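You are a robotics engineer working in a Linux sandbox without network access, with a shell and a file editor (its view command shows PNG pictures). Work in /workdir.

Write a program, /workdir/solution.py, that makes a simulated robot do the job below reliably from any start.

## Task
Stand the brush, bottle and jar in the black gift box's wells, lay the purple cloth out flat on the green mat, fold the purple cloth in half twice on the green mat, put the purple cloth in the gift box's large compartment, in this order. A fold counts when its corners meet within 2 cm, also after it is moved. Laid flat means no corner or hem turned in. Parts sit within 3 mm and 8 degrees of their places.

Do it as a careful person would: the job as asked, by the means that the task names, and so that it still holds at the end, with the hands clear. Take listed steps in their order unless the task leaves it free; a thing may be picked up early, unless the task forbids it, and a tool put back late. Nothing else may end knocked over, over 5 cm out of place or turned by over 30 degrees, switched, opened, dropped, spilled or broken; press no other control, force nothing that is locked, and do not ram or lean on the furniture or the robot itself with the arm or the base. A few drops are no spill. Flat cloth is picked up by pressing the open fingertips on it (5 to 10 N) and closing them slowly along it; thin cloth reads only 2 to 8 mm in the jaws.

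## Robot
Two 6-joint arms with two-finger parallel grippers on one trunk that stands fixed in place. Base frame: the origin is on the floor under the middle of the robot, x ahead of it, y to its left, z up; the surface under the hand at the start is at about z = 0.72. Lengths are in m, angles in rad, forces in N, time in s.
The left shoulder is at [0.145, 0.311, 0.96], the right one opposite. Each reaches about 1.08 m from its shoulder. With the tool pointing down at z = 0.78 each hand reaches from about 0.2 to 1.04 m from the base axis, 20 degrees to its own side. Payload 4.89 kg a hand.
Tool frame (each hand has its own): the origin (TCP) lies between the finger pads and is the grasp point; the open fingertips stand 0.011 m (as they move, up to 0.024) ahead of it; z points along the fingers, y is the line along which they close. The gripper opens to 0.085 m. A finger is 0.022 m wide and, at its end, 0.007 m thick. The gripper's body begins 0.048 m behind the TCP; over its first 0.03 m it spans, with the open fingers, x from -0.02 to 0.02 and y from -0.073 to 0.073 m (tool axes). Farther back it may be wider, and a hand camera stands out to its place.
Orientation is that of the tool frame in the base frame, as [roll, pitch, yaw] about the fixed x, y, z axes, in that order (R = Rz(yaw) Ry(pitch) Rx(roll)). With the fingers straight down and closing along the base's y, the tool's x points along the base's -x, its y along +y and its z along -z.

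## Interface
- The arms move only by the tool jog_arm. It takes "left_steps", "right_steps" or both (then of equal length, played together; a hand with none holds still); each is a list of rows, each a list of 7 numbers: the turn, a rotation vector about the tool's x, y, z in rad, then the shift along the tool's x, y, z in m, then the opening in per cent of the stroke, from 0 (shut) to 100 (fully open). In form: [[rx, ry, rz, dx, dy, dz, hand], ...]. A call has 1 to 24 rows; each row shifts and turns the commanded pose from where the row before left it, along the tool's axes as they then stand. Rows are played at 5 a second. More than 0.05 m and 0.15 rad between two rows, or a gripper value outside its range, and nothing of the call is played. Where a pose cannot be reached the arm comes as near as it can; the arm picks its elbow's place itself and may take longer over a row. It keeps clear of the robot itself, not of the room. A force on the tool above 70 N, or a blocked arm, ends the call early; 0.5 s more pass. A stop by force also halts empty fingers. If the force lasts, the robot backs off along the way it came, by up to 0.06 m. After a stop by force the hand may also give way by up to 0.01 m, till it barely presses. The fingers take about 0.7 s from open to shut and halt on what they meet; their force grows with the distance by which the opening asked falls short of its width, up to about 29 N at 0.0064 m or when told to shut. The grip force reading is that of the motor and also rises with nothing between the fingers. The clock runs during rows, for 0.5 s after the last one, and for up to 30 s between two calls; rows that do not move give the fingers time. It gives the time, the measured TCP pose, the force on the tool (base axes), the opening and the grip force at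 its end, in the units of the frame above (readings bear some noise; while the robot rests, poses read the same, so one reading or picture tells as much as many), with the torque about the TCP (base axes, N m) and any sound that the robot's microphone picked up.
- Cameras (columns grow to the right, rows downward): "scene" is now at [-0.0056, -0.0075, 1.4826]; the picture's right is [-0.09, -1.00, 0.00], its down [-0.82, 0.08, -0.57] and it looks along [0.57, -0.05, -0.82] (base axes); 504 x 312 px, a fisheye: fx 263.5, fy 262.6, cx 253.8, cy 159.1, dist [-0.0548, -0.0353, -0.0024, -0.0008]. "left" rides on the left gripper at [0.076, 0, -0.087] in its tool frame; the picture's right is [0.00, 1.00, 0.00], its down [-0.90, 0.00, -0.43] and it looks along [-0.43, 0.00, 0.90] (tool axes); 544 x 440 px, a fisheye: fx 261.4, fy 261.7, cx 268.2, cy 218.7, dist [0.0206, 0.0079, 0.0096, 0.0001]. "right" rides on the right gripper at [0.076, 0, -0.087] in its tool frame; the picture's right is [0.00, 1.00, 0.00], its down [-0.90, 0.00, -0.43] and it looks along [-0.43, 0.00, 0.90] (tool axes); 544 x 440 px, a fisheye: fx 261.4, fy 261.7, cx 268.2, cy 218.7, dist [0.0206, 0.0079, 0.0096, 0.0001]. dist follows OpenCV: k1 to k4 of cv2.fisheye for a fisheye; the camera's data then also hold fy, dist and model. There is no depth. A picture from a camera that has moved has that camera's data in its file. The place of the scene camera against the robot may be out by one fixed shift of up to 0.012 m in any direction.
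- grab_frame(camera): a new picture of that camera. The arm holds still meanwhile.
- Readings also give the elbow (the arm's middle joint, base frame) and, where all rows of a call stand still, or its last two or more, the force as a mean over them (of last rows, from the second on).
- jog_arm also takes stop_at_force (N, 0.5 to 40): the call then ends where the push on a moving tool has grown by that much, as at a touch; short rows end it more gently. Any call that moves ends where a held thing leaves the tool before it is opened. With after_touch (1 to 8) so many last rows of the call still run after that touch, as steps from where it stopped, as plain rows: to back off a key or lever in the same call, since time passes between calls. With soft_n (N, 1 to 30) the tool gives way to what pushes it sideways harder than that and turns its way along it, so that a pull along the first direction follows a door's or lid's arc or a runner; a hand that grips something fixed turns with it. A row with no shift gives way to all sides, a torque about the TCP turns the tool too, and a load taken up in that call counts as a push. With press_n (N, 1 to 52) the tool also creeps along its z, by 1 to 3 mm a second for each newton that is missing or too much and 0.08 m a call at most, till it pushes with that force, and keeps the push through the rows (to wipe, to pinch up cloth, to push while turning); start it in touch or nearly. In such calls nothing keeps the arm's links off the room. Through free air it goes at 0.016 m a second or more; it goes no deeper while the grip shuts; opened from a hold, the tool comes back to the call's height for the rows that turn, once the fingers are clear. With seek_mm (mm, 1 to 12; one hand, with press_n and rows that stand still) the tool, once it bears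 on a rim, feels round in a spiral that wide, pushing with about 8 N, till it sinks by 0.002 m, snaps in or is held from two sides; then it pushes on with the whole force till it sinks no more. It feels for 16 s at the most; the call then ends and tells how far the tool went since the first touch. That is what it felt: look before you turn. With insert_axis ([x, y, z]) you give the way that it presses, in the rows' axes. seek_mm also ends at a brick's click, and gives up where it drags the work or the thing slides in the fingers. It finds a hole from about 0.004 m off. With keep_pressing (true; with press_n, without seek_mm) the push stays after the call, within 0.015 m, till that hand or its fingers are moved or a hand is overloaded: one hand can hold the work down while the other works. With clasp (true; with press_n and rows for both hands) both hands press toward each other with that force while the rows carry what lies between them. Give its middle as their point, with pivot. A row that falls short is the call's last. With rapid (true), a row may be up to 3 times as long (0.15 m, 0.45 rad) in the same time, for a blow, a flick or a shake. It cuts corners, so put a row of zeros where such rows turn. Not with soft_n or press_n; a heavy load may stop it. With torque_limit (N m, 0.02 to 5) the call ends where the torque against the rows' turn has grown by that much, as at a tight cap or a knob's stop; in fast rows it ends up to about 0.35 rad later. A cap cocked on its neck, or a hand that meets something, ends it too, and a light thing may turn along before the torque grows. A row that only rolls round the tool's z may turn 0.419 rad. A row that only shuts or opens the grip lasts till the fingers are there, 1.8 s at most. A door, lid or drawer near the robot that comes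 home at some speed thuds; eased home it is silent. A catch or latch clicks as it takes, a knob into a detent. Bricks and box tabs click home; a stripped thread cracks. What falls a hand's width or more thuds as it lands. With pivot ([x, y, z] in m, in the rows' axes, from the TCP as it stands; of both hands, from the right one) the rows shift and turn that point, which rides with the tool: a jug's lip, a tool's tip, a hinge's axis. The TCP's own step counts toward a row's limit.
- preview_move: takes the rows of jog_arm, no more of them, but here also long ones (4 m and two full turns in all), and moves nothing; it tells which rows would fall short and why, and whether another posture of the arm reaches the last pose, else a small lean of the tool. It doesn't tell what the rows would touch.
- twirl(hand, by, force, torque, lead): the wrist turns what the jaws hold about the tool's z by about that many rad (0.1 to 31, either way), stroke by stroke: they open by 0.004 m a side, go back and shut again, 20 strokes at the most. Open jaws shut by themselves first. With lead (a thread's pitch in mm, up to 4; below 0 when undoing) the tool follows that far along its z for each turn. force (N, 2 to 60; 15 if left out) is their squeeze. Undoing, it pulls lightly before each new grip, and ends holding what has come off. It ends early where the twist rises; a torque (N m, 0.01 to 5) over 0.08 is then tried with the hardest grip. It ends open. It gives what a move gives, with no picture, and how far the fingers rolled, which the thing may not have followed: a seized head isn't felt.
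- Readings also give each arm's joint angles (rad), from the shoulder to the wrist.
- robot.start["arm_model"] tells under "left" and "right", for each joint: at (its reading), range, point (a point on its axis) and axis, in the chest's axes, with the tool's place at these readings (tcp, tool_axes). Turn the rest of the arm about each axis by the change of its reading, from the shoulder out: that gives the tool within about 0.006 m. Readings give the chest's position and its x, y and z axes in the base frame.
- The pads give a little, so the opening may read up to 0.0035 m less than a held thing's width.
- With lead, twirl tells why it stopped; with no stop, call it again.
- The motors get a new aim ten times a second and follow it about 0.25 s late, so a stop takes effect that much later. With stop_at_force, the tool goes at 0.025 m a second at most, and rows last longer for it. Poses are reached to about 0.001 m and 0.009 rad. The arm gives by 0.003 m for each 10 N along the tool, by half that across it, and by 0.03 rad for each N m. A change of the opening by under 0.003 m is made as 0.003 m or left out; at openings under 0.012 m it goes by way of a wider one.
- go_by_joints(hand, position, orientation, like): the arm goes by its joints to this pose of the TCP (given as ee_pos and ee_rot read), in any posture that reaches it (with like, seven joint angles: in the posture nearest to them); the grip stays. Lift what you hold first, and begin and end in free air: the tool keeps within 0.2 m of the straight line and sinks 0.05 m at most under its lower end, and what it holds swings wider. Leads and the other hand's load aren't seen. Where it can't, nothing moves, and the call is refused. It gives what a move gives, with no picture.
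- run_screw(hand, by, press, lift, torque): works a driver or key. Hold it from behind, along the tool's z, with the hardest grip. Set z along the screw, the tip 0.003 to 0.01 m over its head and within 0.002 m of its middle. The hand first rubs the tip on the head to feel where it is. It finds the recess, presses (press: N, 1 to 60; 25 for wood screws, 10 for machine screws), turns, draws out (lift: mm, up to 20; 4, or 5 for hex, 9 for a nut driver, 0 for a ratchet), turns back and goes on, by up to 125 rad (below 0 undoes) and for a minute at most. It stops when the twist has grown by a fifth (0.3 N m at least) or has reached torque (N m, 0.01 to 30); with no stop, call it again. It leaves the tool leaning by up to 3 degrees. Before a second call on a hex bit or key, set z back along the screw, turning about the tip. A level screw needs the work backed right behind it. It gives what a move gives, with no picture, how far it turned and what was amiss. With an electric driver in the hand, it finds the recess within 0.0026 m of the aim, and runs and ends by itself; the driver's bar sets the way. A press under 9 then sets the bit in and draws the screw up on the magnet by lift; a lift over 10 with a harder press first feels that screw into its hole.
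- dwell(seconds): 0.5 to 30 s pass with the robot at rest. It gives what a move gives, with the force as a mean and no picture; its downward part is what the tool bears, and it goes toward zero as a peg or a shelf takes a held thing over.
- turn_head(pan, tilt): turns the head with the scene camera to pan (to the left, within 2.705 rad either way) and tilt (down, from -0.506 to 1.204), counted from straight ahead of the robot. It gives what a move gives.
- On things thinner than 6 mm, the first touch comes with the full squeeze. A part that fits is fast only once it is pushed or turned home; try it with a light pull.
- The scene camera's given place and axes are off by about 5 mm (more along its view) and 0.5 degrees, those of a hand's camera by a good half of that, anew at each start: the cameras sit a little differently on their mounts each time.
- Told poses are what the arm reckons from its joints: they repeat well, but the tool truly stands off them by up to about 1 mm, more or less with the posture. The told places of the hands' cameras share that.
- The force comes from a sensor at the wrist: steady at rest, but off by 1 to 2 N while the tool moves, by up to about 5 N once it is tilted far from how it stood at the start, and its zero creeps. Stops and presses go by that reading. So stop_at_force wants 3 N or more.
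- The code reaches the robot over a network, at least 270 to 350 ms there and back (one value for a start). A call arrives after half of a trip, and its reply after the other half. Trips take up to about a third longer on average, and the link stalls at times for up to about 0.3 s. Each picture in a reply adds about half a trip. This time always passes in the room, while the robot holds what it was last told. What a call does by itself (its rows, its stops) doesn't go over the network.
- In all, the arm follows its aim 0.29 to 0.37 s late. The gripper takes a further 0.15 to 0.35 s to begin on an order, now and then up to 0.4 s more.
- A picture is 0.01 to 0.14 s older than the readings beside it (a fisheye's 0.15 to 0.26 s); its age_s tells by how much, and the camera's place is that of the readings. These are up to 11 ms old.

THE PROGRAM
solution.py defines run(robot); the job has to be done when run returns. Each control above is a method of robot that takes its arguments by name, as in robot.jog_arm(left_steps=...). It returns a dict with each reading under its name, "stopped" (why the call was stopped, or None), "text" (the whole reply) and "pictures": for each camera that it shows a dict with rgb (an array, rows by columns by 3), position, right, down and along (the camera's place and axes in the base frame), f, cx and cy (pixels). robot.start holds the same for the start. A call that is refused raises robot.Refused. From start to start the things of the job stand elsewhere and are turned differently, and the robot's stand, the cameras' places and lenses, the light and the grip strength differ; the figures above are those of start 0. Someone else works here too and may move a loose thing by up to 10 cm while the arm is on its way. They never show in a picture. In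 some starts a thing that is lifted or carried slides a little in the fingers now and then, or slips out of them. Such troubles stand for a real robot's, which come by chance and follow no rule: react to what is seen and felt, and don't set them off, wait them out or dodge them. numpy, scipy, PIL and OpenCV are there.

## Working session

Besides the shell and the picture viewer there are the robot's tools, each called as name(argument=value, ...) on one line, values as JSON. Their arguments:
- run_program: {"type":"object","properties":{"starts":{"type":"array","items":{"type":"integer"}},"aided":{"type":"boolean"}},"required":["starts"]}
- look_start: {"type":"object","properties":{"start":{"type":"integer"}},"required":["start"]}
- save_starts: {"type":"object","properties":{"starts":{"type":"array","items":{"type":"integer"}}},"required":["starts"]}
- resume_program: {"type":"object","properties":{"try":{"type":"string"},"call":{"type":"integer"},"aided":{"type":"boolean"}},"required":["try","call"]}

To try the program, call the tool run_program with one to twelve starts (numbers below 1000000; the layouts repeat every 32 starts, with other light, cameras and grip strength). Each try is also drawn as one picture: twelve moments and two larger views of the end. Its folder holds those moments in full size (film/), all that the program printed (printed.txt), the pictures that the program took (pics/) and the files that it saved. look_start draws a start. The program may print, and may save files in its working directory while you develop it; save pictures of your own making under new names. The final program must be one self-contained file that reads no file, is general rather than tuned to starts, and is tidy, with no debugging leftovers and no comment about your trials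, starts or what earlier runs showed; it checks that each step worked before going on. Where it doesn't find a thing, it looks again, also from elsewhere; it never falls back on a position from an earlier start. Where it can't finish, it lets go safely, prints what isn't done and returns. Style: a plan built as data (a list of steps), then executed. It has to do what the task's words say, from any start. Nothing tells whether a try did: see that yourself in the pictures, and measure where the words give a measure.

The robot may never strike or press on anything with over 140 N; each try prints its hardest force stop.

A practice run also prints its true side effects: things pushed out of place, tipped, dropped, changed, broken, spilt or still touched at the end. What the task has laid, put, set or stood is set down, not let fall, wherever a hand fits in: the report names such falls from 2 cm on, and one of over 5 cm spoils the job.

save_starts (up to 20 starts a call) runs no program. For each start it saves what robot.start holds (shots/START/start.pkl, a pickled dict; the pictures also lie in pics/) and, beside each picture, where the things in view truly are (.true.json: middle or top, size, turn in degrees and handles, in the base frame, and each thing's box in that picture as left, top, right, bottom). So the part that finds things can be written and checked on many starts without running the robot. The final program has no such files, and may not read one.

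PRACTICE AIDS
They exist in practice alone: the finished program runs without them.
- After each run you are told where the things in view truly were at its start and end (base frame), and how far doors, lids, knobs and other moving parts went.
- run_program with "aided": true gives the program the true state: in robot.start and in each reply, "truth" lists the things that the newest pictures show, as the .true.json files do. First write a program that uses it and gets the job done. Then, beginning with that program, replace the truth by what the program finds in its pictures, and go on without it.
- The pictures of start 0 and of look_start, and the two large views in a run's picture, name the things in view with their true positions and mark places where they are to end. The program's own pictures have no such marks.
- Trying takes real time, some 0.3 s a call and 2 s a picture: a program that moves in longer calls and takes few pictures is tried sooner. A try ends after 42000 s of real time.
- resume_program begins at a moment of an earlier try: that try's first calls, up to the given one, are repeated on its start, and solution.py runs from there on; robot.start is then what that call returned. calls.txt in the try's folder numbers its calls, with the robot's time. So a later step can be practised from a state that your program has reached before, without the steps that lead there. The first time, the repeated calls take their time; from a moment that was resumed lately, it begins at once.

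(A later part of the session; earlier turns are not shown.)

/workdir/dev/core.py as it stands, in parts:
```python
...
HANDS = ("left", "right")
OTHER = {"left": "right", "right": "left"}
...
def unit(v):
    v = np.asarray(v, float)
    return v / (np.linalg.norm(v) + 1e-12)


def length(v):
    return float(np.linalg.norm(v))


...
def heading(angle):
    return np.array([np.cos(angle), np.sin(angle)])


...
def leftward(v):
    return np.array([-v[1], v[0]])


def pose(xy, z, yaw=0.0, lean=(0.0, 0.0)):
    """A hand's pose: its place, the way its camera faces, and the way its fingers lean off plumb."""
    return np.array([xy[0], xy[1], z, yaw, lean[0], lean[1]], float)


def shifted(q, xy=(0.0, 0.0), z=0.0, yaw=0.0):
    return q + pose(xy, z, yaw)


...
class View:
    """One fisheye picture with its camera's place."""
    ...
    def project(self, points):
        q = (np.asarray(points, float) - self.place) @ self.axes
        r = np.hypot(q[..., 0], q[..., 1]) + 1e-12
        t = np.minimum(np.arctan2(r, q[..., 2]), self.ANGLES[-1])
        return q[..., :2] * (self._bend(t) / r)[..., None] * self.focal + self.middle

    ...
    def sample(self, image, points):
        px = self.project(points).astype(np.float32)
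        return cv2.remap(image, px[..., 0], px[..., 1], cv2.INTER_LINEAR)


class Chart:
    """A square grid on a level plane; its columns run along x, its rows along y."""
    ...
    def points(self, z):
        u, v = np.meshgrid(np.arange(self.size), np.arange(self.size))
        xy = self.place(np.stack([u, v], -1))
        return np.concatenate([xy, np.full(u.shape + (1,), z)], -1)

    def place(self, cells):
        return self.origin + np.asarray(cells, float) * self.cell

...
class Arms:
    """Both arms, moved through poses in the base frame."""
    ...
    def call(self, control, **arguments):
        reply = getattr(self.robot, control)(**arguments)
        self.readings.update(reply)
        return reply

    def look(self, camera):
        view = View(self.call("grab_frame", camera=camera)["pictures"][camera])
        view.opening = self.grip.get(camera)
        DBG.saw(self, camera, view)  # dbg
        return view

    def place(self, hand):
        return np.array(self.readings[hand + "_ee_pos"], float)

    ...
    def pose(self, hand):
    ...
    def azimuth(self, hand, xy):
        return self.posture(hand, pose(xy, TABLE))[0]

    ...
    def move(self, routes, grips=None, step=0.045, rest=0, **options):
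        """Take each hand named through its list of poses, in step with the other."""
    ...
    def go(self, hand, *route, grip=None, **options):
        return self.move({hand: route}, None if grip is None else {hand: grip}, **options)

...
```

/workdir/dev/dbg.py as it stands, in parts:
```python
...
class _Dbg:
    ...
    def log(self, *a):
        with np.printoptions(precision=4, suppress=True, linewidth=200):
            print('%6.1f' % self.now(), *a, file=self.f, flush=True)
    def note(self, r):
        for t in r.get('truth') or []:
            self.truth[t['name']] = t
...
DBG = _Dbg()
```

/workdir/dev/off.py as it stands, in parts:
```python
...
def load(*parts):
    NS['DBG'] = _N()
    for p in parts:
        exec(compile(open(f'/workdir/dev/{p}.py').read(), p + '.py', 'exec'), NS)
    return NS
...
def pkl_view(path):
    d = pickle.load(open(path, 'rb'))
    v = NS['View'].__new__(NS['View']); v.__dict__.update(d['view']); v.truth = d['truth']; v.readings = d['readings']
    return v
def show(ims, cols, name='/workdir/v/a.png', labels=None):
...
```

View /workdir/v/a.png

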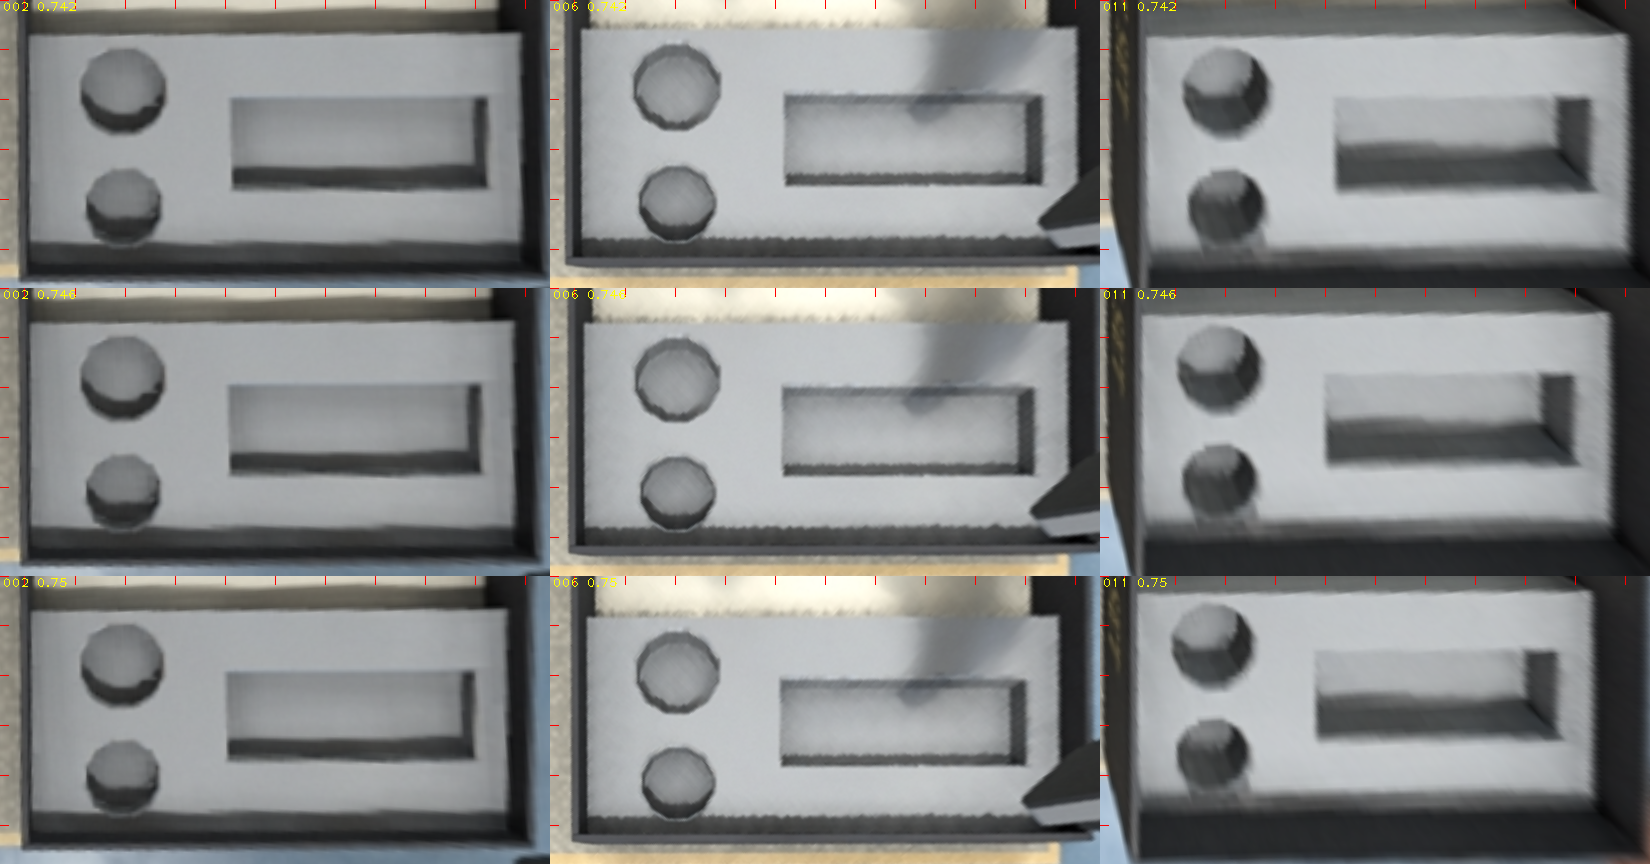

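```bash
cd /workdir
cat > t/lay.py <<'EOF'
import sys; sys.path.insert(0,'/workdir/dev')
from off import *
globals().update(load('core'))
def truth(s):
    T={}; books=[]
    for f in glob.glob(f'/workdir/shots/{s}/pics/*.true.json'):
        d=json.load(open(f)); d=d if isinstance(d,list) else d.get('things',d)
        for t in d:
            if t['name'] in T and T[t['name']].get('centre')!=t.get('centre'): books.append(t)
            else: T[t['name']]=t
    return T,books
if __name__=='__main__':
  names=set()
  for s in range(32):
    T,books=truth(s); names|=set(T)
    if 'black gift box' not in T: print(s,'nobox'); continue
    b=T['black gift box']; c=np.array(b['centre'][:2]); U=heading(np.radians(b['yaw'])); V=leftward(U)
    out=f"{s:2d} box {c} {b['yaw']:.0f}"
    for n,w in (('velvet brush',(.097,.034)),('cleaner bottle',(.0755,-.0605)),('stylus gel jar',(.122,-.0605))):
        if n not in T: out+=' -'; continue
        p=np.array(T[n]['centre'][:2]); W=c+w[0]*U+w[1]*V
        r=min((max(length(p-s_),length(W-s_)),h) for h,s_ in (('L',np.array([.06,.42])),('R',np.array([.06,-.42]))))
        out+=f" |{(p-c)@U:5.2f},{(p-c)@V:5.2f} {r[1]}{r[0]:.2f}"
    bk=[t for t in books+list(T.values()) if 'book' in t['name'] and 'centre' in t]
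    if bk:
        t=min(bk,key=lambda t:length(np.array(t['centre'][:2])-c)); out+=f" {t['centre']} top {max(x['foot_top_z'][1] for x in bk if length(np.array(x['centre'][:2])-c)<0.9) if any(length(np.array(x['centre'][:2])-c)<0.9 for x in bk) else ''}"
    print(out)
  print(names)
EOF
python t/lay.py
```

```text
 0 box [0.73 0.13] 90 |-0.16,-0.17 R0.92 | 0.04,-0.15 L0.86 - [0.528, 0.627, 0.879] top 0.942
 1 box [0.748 0.044] -89 | 0.04, 0.16 L0.94 |-0.09, 0.14 L0.88 |-0.16, 0.16 L0.88 [0.528, 0.577, 0.879] top 0.942
 2 box [0.751 0.199] -89 | 0.28, 0.17 R0.93 | 0.06, 0.16 L0.90 |-0.01, 0.16 L0.87 [0.578, 0.577, 0.879] top 0.942
 3 box [0.723 0.077] 97 |-0.01,-0.17 L0.90 |-0.21,-0.13 R0.92 | 0.06,-0.16 L0.86
 4 box [ 0.513 -0.368] -93 |-0.11,-0.14 R0.48 | 0.07,-0.18 R0.39 |-0.01,-0.17 R0.39
 5 box [0.716 0.2  ] -4 | 0.19,-0.16 L0.92 | 0.19,-0.28 R0.91 | 0.10,-0.18 L0.85
 6 box [ 0.563 -0.51 ] 175 | 0.22,-0.11 R0.42 | 0.24, 0.07 R0.43 | 0.27, 0.11 R0.39 [0.671, -0.98, 0.93] top 0.942
 7 box [ 0.511 -0.369] -85 |-0.13,-0.17 R0.50 |-0.01,-0.14 R0.40 | 0.11,-0.15 R0.41
 8 box [0.733 0.214] 86 |-0.11,-0.17 L0.90 |-0.02,-0.16 L0.87 | 0.05,-0.16 L0.86 [0.528, 0.677, 0.879] top 0.942
 9 box [ 0.562 -0.319] 156 | 0.24, 0.02 R0.41 | 0.18, 0.16 R0.49 | 0.15, 0.23 R0.46
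10 box [0.69  0.172] -87 | 0.08, 0.21 L0.90 | 0.21, 0.20 R0.92 |-0.06, 0.17 L0.82
11 box [0.755 0.155] -110 | 0.05, 0.21 L0.96 |-0.04, 0.16 L0.91 |-0.12, 0.16 L0.91
12 box [ 0.503 -0.361] -81 |-0.05,-0.14 R0.49 | 0.04,-0.17 R0.40 | 0.09,-0.14 R0.41
13 box [ 0.537 -0.314] 160 | 0.19, 0.05 R0.39 | 0.16, 0.17 R0.47 | 0.10, 0.22 R0.43
14 box [ 0.574 -0.353] -175 | 0.24,-0.18 R0.42 | 0.22,-0.08 R0.45 | 0.21, 0.07 R0.40
15 box [0.729 0.055] 88 |-0.10,-0.18 R0.92 | 0.09,-0.16 L0.88 | 0.18,-0.14 L0.84
16 box [ 0.723 -0.01 ] 82 |-0.15,-0.17 R0.85 | 0.06,-0.19 L0.94 | 0.13,-0.17 L0.91 [0.528, 0.477, 0.879] top 0.942
17 box [0.712 0.087] 97 |-0.10,-0.19 L0.94 |-0.01,-0.15 L0.87 | 0.10,-0.17 L0.83 [0.528, 0.627, 0.879] top 0.942
18 box [ 0.522 -0.355] -106 |-0.10,-0.19 R0.47 | 0.08,-0.20 R0.38 | 0.18,-0.10 R0.37
19 box [ 0.73  -0.039] 92 |-0.09,-0.18 R0.91 | 0.03,-0.21 L0.97 | 0.13,-0.17 L0.90 [0.578, 0.527, 0.879] top 0.942
20 box [0.675 0.063] 89 |-0.03,-0.24 L0.94 | 0.15,-0.19 L0.84 | 0.18,-0.13 L0.77
21 box [ 0.48  -0.365] -84 |-0.14,-0.18 R0.47 | 0.03,-0.14 R0.37 |-0.03,-0.15 R0.38
22 box [0.693 0.252] 88 |-0.11,-0.17 L0.85 |-0.21,-0.11 L0.83 | 0.04,-0.17 L0.81
23 box [ 0.729 -0.042] 84 |-0.12,-0.13 R0.83 | 0.05,-0.16 R0.93 | 0.13,-0.13 L0.89 [0.528, 0.477, 0.879] top 0.942
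24 box [0.72  0.103] -2 | 0.23,-0.09 L0.97 | 0.18, 0.04 L0.89 |-0.01, 0.15 L0.87 [0.578, 0.627, 0.879] top 0.942
25 box [ 0.492 -0.672] 102 | 0.27, 0.08 R0.41 | 0.02, 0.18 R0.50 | 0.15, 0.13 R0.48
26 box [0.693 0.078] 94 |-0.07,-0.15 L0.88 | 0.10,-0.19 L0.85 | 0.11,-0.13 L0.79
27 box [0.686 0.294] -100 | 0.23, 0.24 L0.91 | 0.04, 0.17 L0.81 |-0.05, 0.22 L0.85
28 box [0.749 0.114] 93 |-0.24,-0.08 R0.90 |-0.15,-0.14 L0.95 | 0.03,-0.15 L0.88
29 box [0.699 0.13 ] -91 | 0.19, 0.19 R0.90 |-0.01, 0.19 L0.87 |-0.08, 0.19 L0.85
30 box [0.716 0.014] 83 |-0.12,-0.16 R0.85 | 0.08,-0.14 L0.88 | 0.01,-0.17 L0.92
31 box [ 0.901 -0.123] -118 | 0.20,-0.18 R0.85 | 0.27,-0.03 R0.80 | 0.29, 0.10 R0.79
{'orange t-shirt', 'black gift box', 'care set board', 'velvet brush', "gift box's large compartment", 'green mat', 'stylus gel jar', 'purple cloth', 'paperback book', 'cleaner bottle'}
```

```bash
cd /workdir; cat > t/top.py <<'EOF'
import sys; sys.path.insert(0,'/workdir/dev')
from off import *
globals().update(load('core'))
ims=[];lab=[]
for s in (0,1,2,3,4,7,10,12,16,18,22,31):
    st=pickle.load(open(f'/workdir/shots/{s}/start.pkl','rb'))
    v=View(st['pictures']['scene'])
    ch=Chart((0.65,0),1.0,0.004)
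    im=v.sample(v.rgb,ch.points(0.72))[:,130:390]
    ims.append(im.transpose(1,0,2)[::-1,::-1]);lab.append(s)
show(ims,3,labels=lab)
EOF
python t/top.py
```

```text
(1040, 1500, 3)
```

View /workdir/v/a.png

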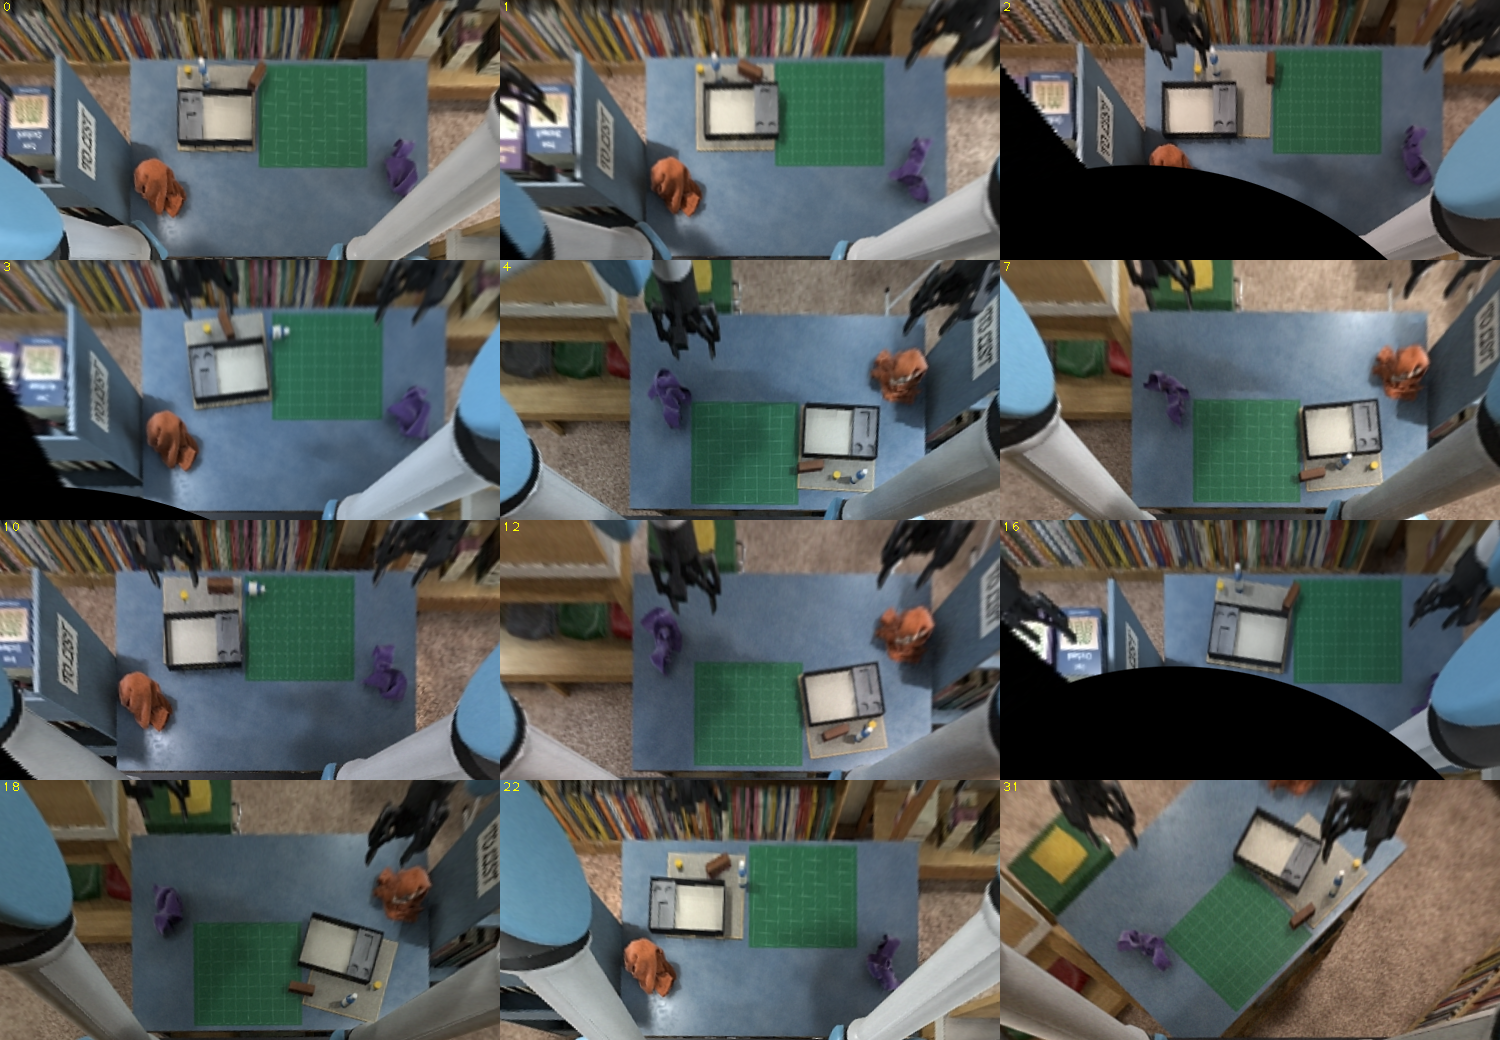

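```bash
cd /workdir; cat > dev/e7.py <<'EOF'

def run(robot):
    a = Arms(robot); DBG.arms = a; DBG.note(robot.start)
    up = lambda h, z: shifted(a.pose(h), z=max(0, z - a.place(h)[2]))
    a.move({h: [up(h, 1.15), pose((0.5, 0.42 * s), 1.18, 0)] for h, s in zip(HANDS, (1, -1))})
    for pan in (0.4, -0.4, 0.0):
        a.call('turn_head', pan=pan, tilt=0.92); a.look('scene')
    for h in HANDS: a.look(h)
    mat = np.array(DBG.truth['green mat']['top'][:2])
    park = {h: pose((0.5, 0.42 * s), 1.18, 0) for h, s in zip(HANDS, (1, -1))}
    def hover(h, xy, z, turns, tag):
        for t in turns:
            a.go(h, pose(xy, z, a.azimuth(h, xy) + t), rest=1)
            v = a.look(h); DBG.log(tag, h, v.id, a.pose(h), a.readings[h + '_elbow'])
    for h in HANDS:
        s = a.shoulder[h][:2]; d = length(mat - s)
        m = mat + unit(s - mat) * np.clip(d - 0.65, -0.08, 0.12)
        a.go(h, pose(m, 1.12, a.azimuth(h, m)))
        hover(h, m, 1.0, (-2.0, 0, 2.0), 'cal')
        hover(h, m, 0.86, (2.4, 0.8, -0.8, -2.4), 'cal')
        a.go(h, pose(m, 1.12, a.azimuth(h, m)), park[h])
    b = DBG.truth['black gift box']; c = np.array(b['centre'][:2]); U = heading(np.radians(b['yaw']))
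    w = c + 0.09 * U
    h = min(HANDS, key=lambda h: length(w - a.shoulder[h][:2]))
    a.go(h, pose(c, 1.12, a.azimuth(h, c)))
    hover(h, c, 1.02, (0,), 'over')
    hover(h, w, 0.87, (-1.5, 0, 1.5), 'box')
    for n in ('velvet brush', 'cleaner bottle', 'stylus gel jar'):
        if n not in DBG.truth: continue
        p = np.array(DBG.truth[n]['centre'][:2])
        k = h if length(p - a.shoulder[h][:2]) < 0.97 else OTHER[h]
        if k != h:
            a.go(h, up(h, 1.12), park[h]); h = k
            a.go(h, pose(p, 1.05, a.azimuth(h, p)))
        hover(h, p, 0.86, (1.1, -1.1, 0), n)
    a.go(h, up(h, 1.12))
    DBG.log('real', time.time() - DBG.t0)
EOF
cat dev/core.py dev/dbg.py dev/e7.py > solution.py
```

```text
(no output)
```

run_program(starts=[3,9,10,11,16,19,22,24,25,28,31,18], aided=true)

```text
start 3: the program ran to its end; ended at 162 s after 74 calls; force stops 0; side effects: none; picture: runs/010_start3/film.png
truly, at the start (base frame, m): black gift box middle [0.723, 0.077, 0.743], turned 97.0 degrees; velvet brush middle [0.894, 0.087, 0.743], turned -68.0 degrees; cleaner bottle middle [0.876, -0.115, 0.736], turned 7.0 degrees; stylus gel jar middle [0.877, 0.161, 0.74], turned -37.0 degrees; purple cloth middle [0.559, -0.629, 0.741], its own corners [[0.664, -0.627, 0.725], [0.551, -0.63, 0.721], [0.482, -0.718, 0.721], [0.586, -0.542, 0.73]], 20% lying open; green mat top [0.76, -0.31, 0.72], turned 90.0 degrees; gift box's large compartment top [0.728, 0.032, 0.732], turned 97.0 degrees; orange t-shirt middle [0.459, 0.302, 0.752], its own corners (two of the hem, then the upper outer ends) [[0.455, 0.381, 0.721], [0.463, 0.309, 0.721], [0.361, 0.253, 0.721], [0.536, 0.357, 0.721]], the middle of its top edge [0.437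, 0.218, 0.725], 20% lying open; care set board middle [0.777, 0.084, 0.724], turned 97.0 degrees
truly, at the end (base frame, m): black gift box middle [0.723, 0.077, 0.743], turned 97.0 degrees; velvet brush middle [0.894, 0.087, 0.743], turned -68.0 degrees; cleaner bottle middle [0.876, -0.115, 0.736], turned 7.0 degrees; stylus gel jar middle [0.877, 0.161, 0.74], turned -37.0 degrees; purple cloth middle [0.559, -0.629, 0.741], its own corners [[0.664, -0.627, 0.725], [0.551, -0.63, 0.721], [0.482, -0.718, 0.721], [0.586, -0.542, 0.73]], 20% lying open; green mat top [0.76, -0.31, 0.72], turned 90.0 degrees; gift box's large compartment top [0.728, 0.032, 0.732], turned 97.0 degrees; care set board middle [0.777, 0.084, 0.724], turned 97.0 degrees

start 9: the program ran to its end; ended at 150 s after 71 calls; force stops 0; side effects: none; picture: runs/010_start9/film.png
truly, at the start (base frame, m): black gift box middle [0.562, -0.319, 0.743], turned 156.0 degrees; velvet brush middle [0.337, -0.239, 0.743], turned -16.0 degrees; cleaner bottle middle [0.335, -0.392, 0.766], turned -95.0 degrees; stylus gel jar middle [0.329, -0.471, 0.74], turned -95.0 degrees; purple cloth middle [0.7, 0.307, 0.743], its own corners [[0.605, 0.272, 0.721], [0.705, 0.296, 0.721], [0.753, 0.392, 0.725], [0.719, 0.233, 0.721]], 18% lying open; green mat top [0.44, 0.01, 0.72], turned -90.0 degrees; gift box's large compartment top [0.604, -0.337, 0.732], turned 156.0 degrees; orange t-shirt middle [0.741, -0.602, 0.752], its own corners (two of the hem, then the upper outer ends) [[0.745, -0.681, 0.721], [0.737, -0.609, 0.721], [0.839, -0.553, 0.721], [0.664, -0.657, 0.721]], the middle of its top edge [0.763, -0.518, 0.725], 20% lying open; care set board middle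 [0.456, -0.357, 0.724], turned -95.0 degrees
truly, at the end (base frame, m): black gift box middle [0.562, -0.319, 0.743], turned 156.0 degrees; velvet brush middle [0.337, -0.239, 0.743], turned -16.0 degrees; cleaner bottle middle [0.335, -0.392, 0.766], turned -95.0 degrees; stylus gel jar middle [0.329, -0.471, 0.74], turned -95.0 degrees; purple cloth middle [0.7, 0.307, 0.743], its own corners [[0.605, 0.272, 0.721], [0.705, 0.296, 0.721], [0.753, 0.392, 0.725], [0.719, 0.233, 0.721]], 18% lying open; green mat top [0.44, 0.01, 0.72], turned -90.0 degrees; gift box's large compartment top [0.604, -0.337, 0.732], turned 156.0 degrees; care set board middle [0.456, -0.357, 0.724], turned -95.0 degrees
truly, parts that move: white carton back bottom flap turns from 90 (shut) to 0 (open) degrees: 0 at the start, 0 to 0 on the way, 0 at the end

start 10: the program ran to its end; ended at 144 s after 70 calls; force stops 0; side effects: none; picture: runs/010_start10/film.png
truly, at the start (base frame, m): black gift box middle [0.69, 0.172, 0.743], turned -87.0 degrees; velvet brush middle [0.903, 0.105, 0.743], turned -180.0 degrees; cleaner bottle middle [0.899, -0.031, 0.736], turned -2.0 degrees; stylus gel jar middle [0.859, 0.244, 0.74], turned 88.0 degrees; purple cloth middle [0.564, -0.538, 0.742], its own corners [[0.654, -0.496, 0.721], [0.551, -0.524, 0.721], [0.49, -0.629, 0.721], [0.544, -0.448, 0.725]], 19% lying open; green mat top [0.76, -0.21, 0.72], turned 90.0 degrees; gift box's large compartment top [0.688, 0.217, 0.732], turned -87.0 degrees; care set board middle [0.785, 0.18, 0.724], turned 90.0 degrees; orange t-shirt middle [0.459, 0.402, 0.752], its own corners (two of the hem, then the upper outer ends) [[0.455, 0.481, 0.721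], [0.463, 0.409, 0.721], [0.361, 0.353, 0.721], [0.536, 0.457, 0.721]], the middle of its top edge [0.437, 0.318, 0.725], 20% lying open
truly, at the end (base frame, m): black gift box middle [0.69, 0.172, 0.743], turned -87.0 degrees; velvet brush middle [0.903, 0.105, 0.743], turned -180.0 degrees; cleaner bottle middle [0.899, -0.031, 0.736], turned -2.0 degrees; stylus gel jar middle [0.859, 0.244, 0.74], turned 88.0 degrees; purple cloth middle [0.564, -0.538, 0.742], its own corners [[0.654, -0.496, 0.721], [0.551, -0.524, 0.721], [0.49, -0.629, 0.721], [0.544, -0.448, 0.725]], 19% lying open; green mat top [0.76, -0.21, 0.72], turned 90.0 degrees; gift box's large compartment top [0.688, 0.217, 0.732], turned -87.0 degrees; care set board middle [0.785, 0.18, 0.724], turned 90.0 degrees

start 11: the program ran to its end; ended at 149 s after 70 calls; force stops 0; side effects: none; picture: runs/010_start11/film.png
truly, at the start (base frame, m): black gift box middle [0.755, 0.155, 0.743], turned -110.0 degrees; velvet brush middle [0.935, 0.031, 0.743], turned 22.0 degrees; cleaner bottle middle [0.922, 0.14, 0.766], turned 69.0 degrees; stylus gel jar middle [0.95, 0.212, 0.74], turned 85.0 degrees; purple cloth middle [0.585, -0.658, 0.743], its own corners [[0.685, -0.625, 0.721], [0.587, -0.652, 0.721], [0.546, -0.729, 0.734], [0.57, -0.58, 0.721]], 21% lying open; green mat top [0.81, -0.31, 0.72], turned 90.0 degrees; gift box's large compartment top [0.771, 0.197, 0.732], turned -110.0 degrees; orange t-shirt middle [0.509, 0.302, 0.752], its own corners (two of the hem, then the upper outer ends) [[0.505, 0.381, 0.721], [0.513, 0.309, 0.721], [0.411, 0.253, 0.721], [0.586, 0.357, 0.721]], the middle of its top edge [0.487, 0.218, 0.725],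 20% lying open; care set board middle [0.822, 0.098, 0.724], turned 85.0 degrees
truly, at the end (base frame, m): black gift box middle [0.755, 0.155, 0.743], turned -110.0 degrees; velvet brush middle [0.935, 0.031, 0.743], turned 22.0 degrees; cleaner bottle middle [0.922, 0.14, 0.766], turned 69.0 degrees; stylus gel jar middle [0.95, 0.212, 0.74], turned 85.0 degrees; purple cloth middle [0.585, -0.658, 0.743], its own corners [[0.685, -0.625, 0.721], [0.587, -0.652, 0.721], [0.546, -0.729, 0.734], [0.57, -0.58, 0.721]], 21% lying open; green mat top [0.81, -0.31, 0.72], turned 90.0 degrees; gift box's large compartment top [0.771, 0.197, 0.732], turned -110.0 degrees; care set board middle [0.822, 0.098, 0.724], turned 85.0 degrees

start 16: the program ran to its end; ended at 166 s after 74 calls; force stops 0; side effects: none; picture: runs/010_start16/film.png
truly, at the start (base frame, m): black gift box middle [0.723, -0.01, 0.743], turned 82.0 degrees; velvet brush middle [0.87, -0.178, 0.743], turned -118.0 degrees; cleaner bottle middle [0.918, 0.026, 0.766], turned 174.0 degrees; stylus gel jar middle [0.91, 0.099, 0.74], turned 37.0 degrees; purple cloth middle [0.451, -0.755, 0.737], its own corners [[0.579, -0.744, 0.722], [0.472, -0.747, 0.721], [0.356, -0.854, 0.721], [0.448, -0.664, 0.721]], 30% lying open; green mat top [0.76, -0.41, 0.72], turned 90.0 degrees; gift box's large compartment top [0.717, -0.054, 0.732], turned 82.0 degrees; paperback book middle [0.528, 0.48, 0.93], turned 90.0 degrees; paperback book middle [0.533, 0.482, 0.906], turned 94.0 degrees; paperback book middle [0.528, 0.477, 0.879], turned 91.0 degrees; paperback book middle [0.528, 0.478, 0.852], turned 91.0 degrees; orange t-shirt middle [0.459, 0.202, 0.752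], its own corners (two of the hem, then the upper outer ends) [[0.455, 0.281, 0.721], [0.463, 0.209, 0.721], [0.361, 0.153, 0.721], [0.536, 0.257, 0.721]], the middle of its top edge [0.437, 0.118, 0.725], 20% lying open
truly, at the end (base frame, m): black gift box middle [0.723, -0.01, 0.743], turned 82.0 degrees; velvet brush middle [0.87, -0.178, 0.743], turned -118.0 degrees; cleaner bottle middle [0.918, 0.026, 0.766], turned 174.0 degrees; stylus gel jar middle [0.91, 0.099, 0.74], turned 37.0 degrees; purple cloth middle [0.451, -0.755, 0.737], its own corners [[0.579, -0.744, 0.722], [0.472, -0.747, 0.721], [0.356, -0.854, 0.721], [0.448, -0.664, 0.721]], 30% lying open; green mat top [0.76, -0.41, 0.72], turned 90.0 degrees; gift box's large compartment top [0.717, -0.054, 0.732], turned 82.0 degrees; care set board middle [0.778, -0.018, 0.724], turned 82.0 degrees

start 19: the program ran to its end; ended at 163 s after 74 calls; force stops 0; side effects: none; picture: runs/010_start19/film.png
truly, at the start (base frame, m): black gift box middle [0.73, -0.039, 0.743], turned 92.0 degrees; velvet brush middle [0.917, -0.118, 0.743], turned -169.0 degrees; cleaner bottle middle [0.937, 0.0, 0.766], turned 154.0 degrees; stylus gel jar middle [0.9, 0.094, 0.74], turned -51.0 degrees; purple cloth middle [0.58, -0.675, 0.74], its own corners [[0.721, -0.648, 0.727], [0.583, -0.673, 0.721], [0.52, -0.789, 0.721], [0.568, -0.591, 0.721]], 29% lying open; green mat top [0.81, -0.36, 0.72], turned 90.0 degrees; gift box's large compartment top [0.731, -0.084, 0.732], turned 92.0 degrees; paperback book middle [0.578, 0.53, 0.93], turned 90.0 degrees; paperback book middle [0.583, 0.532, 0.906], turned 94.0 degrees; paperback book middle [0.578, 0.527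, 0.879], turned 91.0 degrees; paperback book middle [0.578, 0.528, 0.852], turned 91.0 degrees; orange t-shirt middle [0.509, 0.252, 0.752], its own corners (two of the hem, then the upper outer ends) [[0.505, 0.331, 0.721], [0.513, 0.259, 0.721], [0.411, 0.203, 0.721], [0.586, 0.307, 0.721]], the middle of its top edge [0.487, 0.168, 0.725], 20% lying open
truly, at the end (base frame, m): black gift box middle [0.73, -0.039, 0.743], turned 92.0 degrees; velvet brush middle [0.917, -0.118, 0.743], turned -169.0 degrees; cleaner bottle middle [0.937, 0.0, 0.766], turned 154.0 degrees; stylus gel jar middle [0.9, 0.094, 0.74], turned -51.0 degrees; purple cloth middle [0.58, -0.675, 0.74], its own corners [[0.721, -0.648, 0.727], [0.583, -0.673, 0.721], [0.52, -0.789, 0.721], [0.568, -0.591, 0.721]], 29% lying open; green mat top [0.81, -0.36, 0.72], turned 90.0 degrees; gift box's large compartment top [0.731, -0.084, 0.732], turned 92.0 degrees; care set board middle [0.801, 0.002, 0.724], turned 99.0 degrees

start 22: the program ran to its end; ended at 146 s after 70 calls; force stops 0; side effects: none; picture: runs/010_start22/film.png
truly, at the start (base frame, m): black gift box middle [0.693, 0.252, 0.743], turned 88.0 degrees; velvet brush middle [0.86, 0.132, 0.743], turned -149.0 degrees; cleaner bottle middle [0.8, 0.035, 0.766], turned 155.0 degrees; stylus gel jar middle [0.86, 0.286, 0.74], turned -165.0 degrees; purple cloth middle [0.476, -0.531, 0.739], its own corners [[0.596, -0.531, 0.725], [0.491, -0.549, 0.721], [0.415, -0.623, 0.729], [0.527, -0.482, 0.722]], 22% lying open; green mat top [0.76, -0.21, 0.72], turned 90.0 degrees; gift box's large compartment top [0.691, 0.207, 0.732], turned 88.0 degrees; care set board middle [0.755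, 0.186, 0.724], turned 88.0 degrees; orange t-shirt middle [0.459, 0.402, 0.752], its own corners (two of the hem, then the upper outer ends) [[0.455, 0.481, 0.721], [0.463, 0.409, 0.721], [0.361, 0.353, 0.721], [0.536, 0.457, 0.721]], the middle of its top edge [0.437, 0.318, 0.725], 20% lying open
truly, at the end (base frame, m): black gift box middle [0.693, 0.252, 0.743], turned 88.0 degrees; velvet brush middle [0.86, 0.132, 0.743], turned -149.0 degrees; cleaner bottle middle [0.8, 0.035, 0.766], turned 155.0 degrees; stylus gel jar middle [0.86, 0.286, 0.74], turned -165.0 degrees; purple cloth middle [0.476, -0.531, 0.739], its own corners [[0.596, -0.531, 0.725], [0.491, -0.549, 0.721], [0.415, -0.623, 0.729], [0.527, -0.482, 0.722]], 22% lying open; green mat top [0.76, -0.21, 0.72], turned 90.0 degrees; gift box's large compartment top [0.691, 0.207, 0.732], turned 88.0 degrees; care set board middle [0.755, 0.186, 0.724], turned 88.0 degrees

start 24: the program ran to its end; ended at 172 s after 74 calls; force stops 0; side effects: none; picture: runs/010_start24/film.png
truly, at the start (base frame, m): black gift box middle [0.72, 0.103, 0.743], turned -2.0 degrees; velvet brush middle [0.942, 0.006, 0.743], turned -91.0 degrees; cleaner bottle middle [0.904, 0.132, 0.766], turned 0.0 degrees; stylus gel jar middle [0.72, 0.254, 0.74], turned 152.0 degrees; purple cloth middle [0.529, -0.561, 0.74], its own corners [[0.646, -0.552, 0.721], [0.54, -0.573, 0.721], [0.436, -0.656, 0.721], [0.562, -0.499, 0.721]], 20% lying open; green mat top [0.81, -0.26, 0.72], turned 90.0 degrees; gift box's large compartment top [0.675, 0.104, 0.732], turned -2.0 degrees; paperback book middle [0.578, 0.63, 0.93], turned 90.0 degrees; paperback book middle [0.583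, 0.632, 0.906], turned 94.0 degrees; paperback book middle [0.578, 0.627, 0.879], turned 91.0 degrees; paperback book middle [0.578, 0.628, 0.852], turned 91.0 degrees; orange t-shirt middle [0.509, 0.352, 0.752], its own corners (two of the hem, then the upper outer ends) [[0.505, 0.431, 0.721], [0.513, 0.359, 0.721], [0.411, 0.303, 0.721], [0.586, 0.407, 0.721]], the middle of its top edge [0.487, 0.268, 0.725], 20% lying open
truly, at the end (base frame, m): black gift box middle [0.72, 0.103, 0.743], turned -2.0 degrees; velvet brush middle [0.942, 0.006, 0.743], turned -91.0 degrees; cleaner bottle middle [0.904, 0.132, 0.766], turned 0.0 degrees; stylus gel jar middle [0.72, 0.254, 0.74], turned 152.0 degrees; purple cloth middle [0.529, -0.561, 0.74], its own corners [[0.646, -0.552, 0.721], [0.54, -0.573, 0.721], [0.436, -0.656, 0.721], [0.562, -0.499, 0.721]], 20% lying open; green mat top [0.81, -0.26, 0.72], turned 90.0 degrees; gift box's large compartment top [0.675, 0.104, 0.732], turned -2.0 degrees; care set board middle [0.825, 0.132, 0.724], turned 86.0 degrees; orange t-shirt middle [0.509, 0.352, 0.752], its own corners (two of the hem, then the upper outer ends) [[0.505, 0.431, 0.721], [0.513, 0.359, 0.721], [0.411, 0.303, 0.721], [0.586, 0.407, 0.721]], the middle of its top edge [0.487, 0.268, 0.725], 20% lying open; paperback book middle [0.578, 0.63, 0.93], turned 90.0 degrees

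start 25: the program ran to its end; ended at 150 s after 71 calls; force stops 0; side effects: none; picture: runs/010_start25/film.png
truly, at the start (base frame, m): black gift box middle [0.492, -0.672, 0.743], turned 102.0 degrees; velvet brush middle [0.357, -0.424, 0.743], turned -135.0 degrees; cleaner bottle middle [0.308, -0.692, 0.766], turned 123.0 degrees; stylus gel jar middle [0.33, -0.549, 0.74], turned 147.0 degrees; purple cloth middle [0.672, 0.102, 0.74], its own corners [[0.561, 0.078, 0.721], [0.658, 0.106, 0.721], [0.776, 0.203, 0.721], [0.645, 0.035, 0.743]], 21% lying open; green mat top [0.44, -0.19, 0.72], turned -90.0 degrees; gift box's large compartment top [0.501, -0.716, 0.732], turned 102.0 degrees; care set board middle [0.44, -0.572, 0.724], turned -92.0 degrees
truly, at the end (base frame, m): black gift box middle [0.492, -0.672, 0.743], turned 102.0 degrees; velvet brush middle [0.357, -0.424, 0.743], turned -135.0 degrees; cleaner bottle middle [0.308, -0.692, 0.766], turned 123.0 degrees; stylus gel jar middle [0.33, -0.549, 0.74], turned 147.0 degrees; purple cloth middle [0.672, 0.102, 0.74], its own corners [[0.561, 0.078, 0.721], [0.658, 0.106, 0.721], [0.776, 0.203, 0.721], [0.645, 0.035, 0.743]], 21% lying open; green mat top [0.44, -0.19, 0.72], turned -90.0 degrees; gift box's large compartment top [0.501, -0.716, 0.732], turned 102.0 degrees; care set board middle [0.44, -0.572, 0.724], turned -92.0 degrees
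truly, parts that move: white carton back bottom flap turns from 90 (shut) to 0 (open) degrees: 0 at the start, 0 to 0 on the way, 0 at the end

start 28: the program ran to its end; ended at 151 s after 70 calls; force stops 0; side effects: none; picture: runs/010_start28/film.png
truly, at the start (base frame, m): black gift box middle [0.749, 0.114, 0.743], turned 93.0 degrees; velvet brush middle [0.839, -0.125, 0.743], turned -157.0 degrees; cleaner bottle middle [0.892, -0.03, 0.766], turned 92.0 degrees; stylus gel jar middle [0.899, 0.155, 0.74], turned -104.0 degrees; purple cloth middle [0.552, -0.678, 0.738], its own corners [[0.66, -0.687, 0.726], [0.568, -0.676, 0.721], [0.471, -0.774, 0.721], [0.6, -0.63, 0.721]], 20% lying open; green mat top [0.81, -0.36, 0.72], turned 90.0 degrees; gift box's large compartment top [0.751, 0.069, 0.732], turned 93.0 degrees; care set board middle [0.798, 0.027, 0.724], turned 88.0 degrees; orange t-shirt middle [0.509, 0.252, 0.752], its own corners (two of the hem, then the upper outer ends) [[0.505, 0.331, 0.721], [0.513, 0.259, 0.721], [0.411, 0.203, 0.721], [0.586, 0.307, 0.721]], the middle of its top edge [0.487, 0.168, 0.725], 20% lying open
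truly, at the end (base frame, m): black gift box middle [0.749, 0.114, 0.743], turned 93.0 degrees; velvet brush middle [0.839, -0.125, 0.743], turned -157.0 degrees; cleaner bottle middle [0.892, -0.03, 0.766], turned 92.0 degrees; stylus gel jar middle [0.899, 0.155, 0.74], turned -104.0 degrees; purple cloth middle [0.552, -0.678, 0.738], its own corners [[0.66, -0.687, 0.726], [0.568, -0.676, 0.721], [0.471, -0.774, 0.721], [0.6, -0.63, 0.721]], 20% lying open; green mat top [0.81, -0.36, 0.72], turned 90.0 degrees; gift box's large compartment top [0.751, 0.069, 0.732], turned 93.0 degrees; care set board middle [0.798, 0.027, 0.724], turned 88.0 degrees

start 31: the program ran to its end; ended at 150 s after 71 calls; force stops 0; side effects: none; picture: runs/010_start31/film.png
truly, at the start (base frame, m): black gift box middle [0.901, -0.123, 0.743], turned -118.0 degrees; velvet brush middle [0.649, -0.219, 0.742], turned 34.0 degrees; cleaner bottle middle [0.752, -0.344, 0.766], turned -13.0 degrees; stylus gel jar middle [0.849, -0.429, 0.74], turned -45.0 degrees; purple cloth middle [0.527, 0.383, 0.739], its own corners [[0.468, 0.293, 0.721], [0.519, 0.368, 0.721], [0.529, 0.518, 0.721], [0.539, 0.314, 0.745]], 19% lying open; green mat top [0.587, 0.035, 0.72], turned -45.0 degrees; gift box's large compartment top [0.922, -0.083, 0.732], turned -118.0 degrees
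truly, at the end (base frame, m): black gift box middle [0.901, -0.123, 0.743], turned -118.0 degrees; velvet brush middle [0.649, -0.219, 0.742], turned 34.0 degrees; cleaner bottle middle [0.752, -0.344, 0.766], turned -13.0 degrees; stylus gel jar middle [0.849, -0.429, 0.74], turned -45.0 degrees; purple cloth middle [0.527, 0.383, 0.739], its own corners [[0.468, 0.293, 0.721], [0.519, 0.368, 0.721], [0.529, 0.518, 0.721], [0.539, 0.314, 0.745]], 19% lying open; green mat top [0.587, 0.035, 0.72], turned -45.0 degrees; gift box's large compartment top [0.922, -0.083, 0.732], turned -118.0 degrees; care set board middle [0.845, -0.258, 0.724], turned -45.0 degrees
truly, parts that move: white carton left bottom flap turns from 90 (shut) to 0 (open) degrees: 0 at the start, 0 to 0 on the way, 0 at the end; white carton back bottom flap turns from 90 (shut) to 0 (open) degrees: 0 at the start, 0 to 0 on the way, 0 at the end

start 18: the program ran to its end; ended at 142 s after 71 calls; force stops 0; side effects: none; picture: runs/010_start18/film.png
truly, at the start (base frame, m): black gift box middle [0.522, -0.355, 0.743], turned -106.0 degrees; velvet brush middle [0.369, -0.203, 0.741], turned -16.0 degrees; cleaner bottle middle [0.311, -0.378, 0.766], turned -75.0 degrees; stylus gel jar middle [0.377, -0.499, 0.74], turned -5.0 degrees; purple cloth middle [0.688, 0.319, 0.741], its own corners [[0.58, 0.342, 0.722], [0.698, 0.324, 0.721], [0.783, 0.397, 0.721], [0.638, 0.29, 0.729]], 20% lying open; green mat top [0.44, 0.01, 0.72], turned -90.0 degrees; gift box's large compartment top [0.535, -0.312, 0.732], turned -106.0 degrees; care set board middle [0.436, -0.403, 0.724], turned -106.0 degrees; orange t-shirt middle [0.74, -0.602, 0.752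], its own corners (two of the hem, then the upper outer ends) [[0.745, -0.681, 0.721], [0.737, -0.609, 0.721], [0.839, -0.553, 0.721], [0.664, -0.657, 0.721]], the middle of its top edge [0.763, -0.519, 0.725], 20% lying open
truly, at the end (base frame, m): black gift box middle [0.522, -0.355, 0.743], turned -106.0 degrees; velvet brush middle [0.369, -0.203, 0.741], turned -16.0 degrees; cleaner bottle middle [0.311, -0.378, 0.766], turned -75.0 degrees; stylus gel jar middle [0.377, -0.499, 0.74], turned -5.0 degrees; purple cloth middle [0.688, 0.319, 0.741], its own corners [[0.58, 0.342, 0.722], [0.698, 0.324, 0.721], [0.783, 0.397, 0.721], [0.638, 0.29, 0.729]], 20% lying open; green mat top [0.44, 0.01, 0.72], turned -90.0 degrees; gift box's large compartment top [0.535, -0.312, 0.732], turned -106.0 degrees; care set board middle [0.436, -0.403, 0.724], turned -106.0 degrees
truly, parts that move: white carton back bottom flap turns from 90 (shut) to 0 (open) degrees: 0 at the start, 0 to 0 on the way, 0 at the end
```

```bash
cd /workdir; cut -c1-150 runs/010_start16/log.txt; cat > t/v1.py <<'EOF'
import sys; sys.path.insert(0,'/workdir/dev')
from off import *
globals().update(load('core'))
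def views(run):
    out={}
    for l in open(run+'/log.txt'):
        w=l.split()
        for h in ('left','right'):
            if h in w[:5] and w[w.index(h)+1].isdigit():
                out.setdefault(' '.join(w[1:w.index(h)]),[]).append(pkl_view(f'{run}/d/v{int(w[w.index(h)+1]):03d}.pkl'))
    return out
RUNS=sorted(glob.glob('/workdir/runs/010_*'),key=lambda r:int(r.split('start')[1]))
if __name__=='__main__':
  ims=[];lab=[]
  for r in RUNS:
    V=views(r)
    for n in ('velvet brush','cleaner bottle','stylus gel jar'):
        for v in V.get(n,[])[:1]:
            p=v.project(np.array(v.truth[n]['centre']))
            k=90 if 'brush' in n else 55 if 'bottle' in n else 32
            im=cv2.getRectSubPix(v.rgb,(2*k,2*k),tuple(p))
            ims.append(cv2.resize(im,(200,200),interpolation=cv2.INTER_CUBIC));lab.append(r.split('start')[1])
  show(ims,9,labels=lab)
EOF
python t/v1.py
```

```text
  19.2 cal left 6 [ 0.6845 -0.3196  0.9995 -2.7312  0.2631 -0.314 ] [0.3409, 0.1671, 1.1539]
  23.8 cal left 7 [ 0.6819 -0.3183  1.0007 -0.7371  0.2662 -0.3126] [0.3388, 0.1679, 1.1588]
  28.4 cal left 8 [ 0.6826 -0.3185  0.9994  1.2721  0.2588 -0.3145] [0.34, 0.168, 1.157]
  30.9 cal left 9 [ 0.6821 -0.3179  0.8597  1.6644  0.1823 -0.2119] [0.357, 0.1489, 1.0989]
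  34.9 cal left 10 [ 0.6832 -0.318   0.8602  0.0741  0.1796 -0.2119] [0.3582, 0.149, 1.097]
  38.9 cal left 11 [ 0.6832 -0.3179  0.8606 -1.537   0.183  -0.2131] [0.3571, 0.1501, 1.098]
  42.9 cal left 12 [ 0.6822 -0.3183  0.8602 -3.1309  0.1768 -0.2175] [0.3581, 0.15, 1.0991]
  60.6 cal right 13 [ 0.7096 -0.4101  0.9998 -2.1906 -0.0041  0.0005] [0.2191, -0.444, 1.3531]
  65.3 cal right 14 [ 0.7097 -0.4101  0.9999 -0.1936  0.0007 -0.0018] [0.2181, -0.4438, 1.354]
  69.9 cal right 15 [ 0.7097 -0.41    0.9999  1.8066 -0.0005  0.004 ] [0.2181, -0.4438, 1.354]
  72.3 cal right 16 [ 0.7099 -0.4121  0.8601  2.2096  0.0037 -0.0023] [0.2722, -0.4549, 1.3271]
  76.3 cal right 17 [ 0.7099 -0.4103  0.86    0.6056 -0.0029 -0.0064] [0.273, -0.4539, 1.3271]
  80.4 cal right 18 [ 0.7099 -0.4103  0.8599 -0.9916 -0.0032  0.0039] [0.272, -0.4551, 1.3271]
  84.4 cal right 19 [ 0.7098 -0.4104  0.8597 -2.5906  0.0031  0.0026] [0.272, -0.4551, 1.3271]
  97.2 over left 20 [ 0.7234 -0.0102  1.0194 -0.4086  0.0033  0.0025] [0.321, 0.3001, 1.273]
 101.0 box left 21 [ 0.735   0.0791  0.8702 -1.7816 -0.0018 -0.0006] [0.3329, 0.3309, 1.273]
 105.0 box left 22 [ 0.7349  0.0789  0.8704 -0.2966  0.002  -0.0002] [0.3331, 0.331, 1.274]
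 109.0 box left 23 [ 0.7355  0.0791  0.8705  1.2076 -0.0023  0.0041] [0.3341, 0.3309, 1.2728]
 119.9 velvet brush right 24 [ 0.8706 -0.1776  0.8593  1.2306  0.0012  0.0017] [0.411, -0.3668, 1.194]
 125.0 velvet brush right 25 [ 0.8708 -0.1775  0.8598 -0.9686  0.001  -0.0042] [0.4109, -0.3662, 1.194]
 128.4 velvet brush right 26 [ 0.87   -0.1782  0.8596  0.1276 -0.0005  0.0036] [0.4099, -0.3669, 1.1949]
 132.2 cleaner bottle right 27 [0.9176 0.0257 0.8605 1.4434 0.2533 0.1314] [0.438, -0.2829, 1.0991]
 137.3 cleaner bottle right 28 [ 0.9177  0.0255  0.8601 -0.7591  0.2539  0.1338] [0.438, -0.2841, 1.099]
 140.8 cleaner bottle right 29 [0.9178 0.027  0.8603 0.341  0.2495 0.1284] [0.4391, -0.2821, 1.094]
 153.5 stylus gel jar left 30 [ 0.9099  0.0991  0.8586  0.8834  0.0377 -0.018 ] [0.4469, 0.33, 1.112]
 158.7 stylus gel jar left 31 [ 0.9098  0.0994  0.861  -1.3121  0.044  -0.0153] [0.4449, 0.3299, 1.1159]
 162.9 stylus gel jar left 32 [ 0.9095  0.0986  0.8598 -0.2148  0.048  -0.0193] [0.4451, 0.33, 1.1169]
 165.7 real 371.2411720752716
(800, 1800, 3)
```

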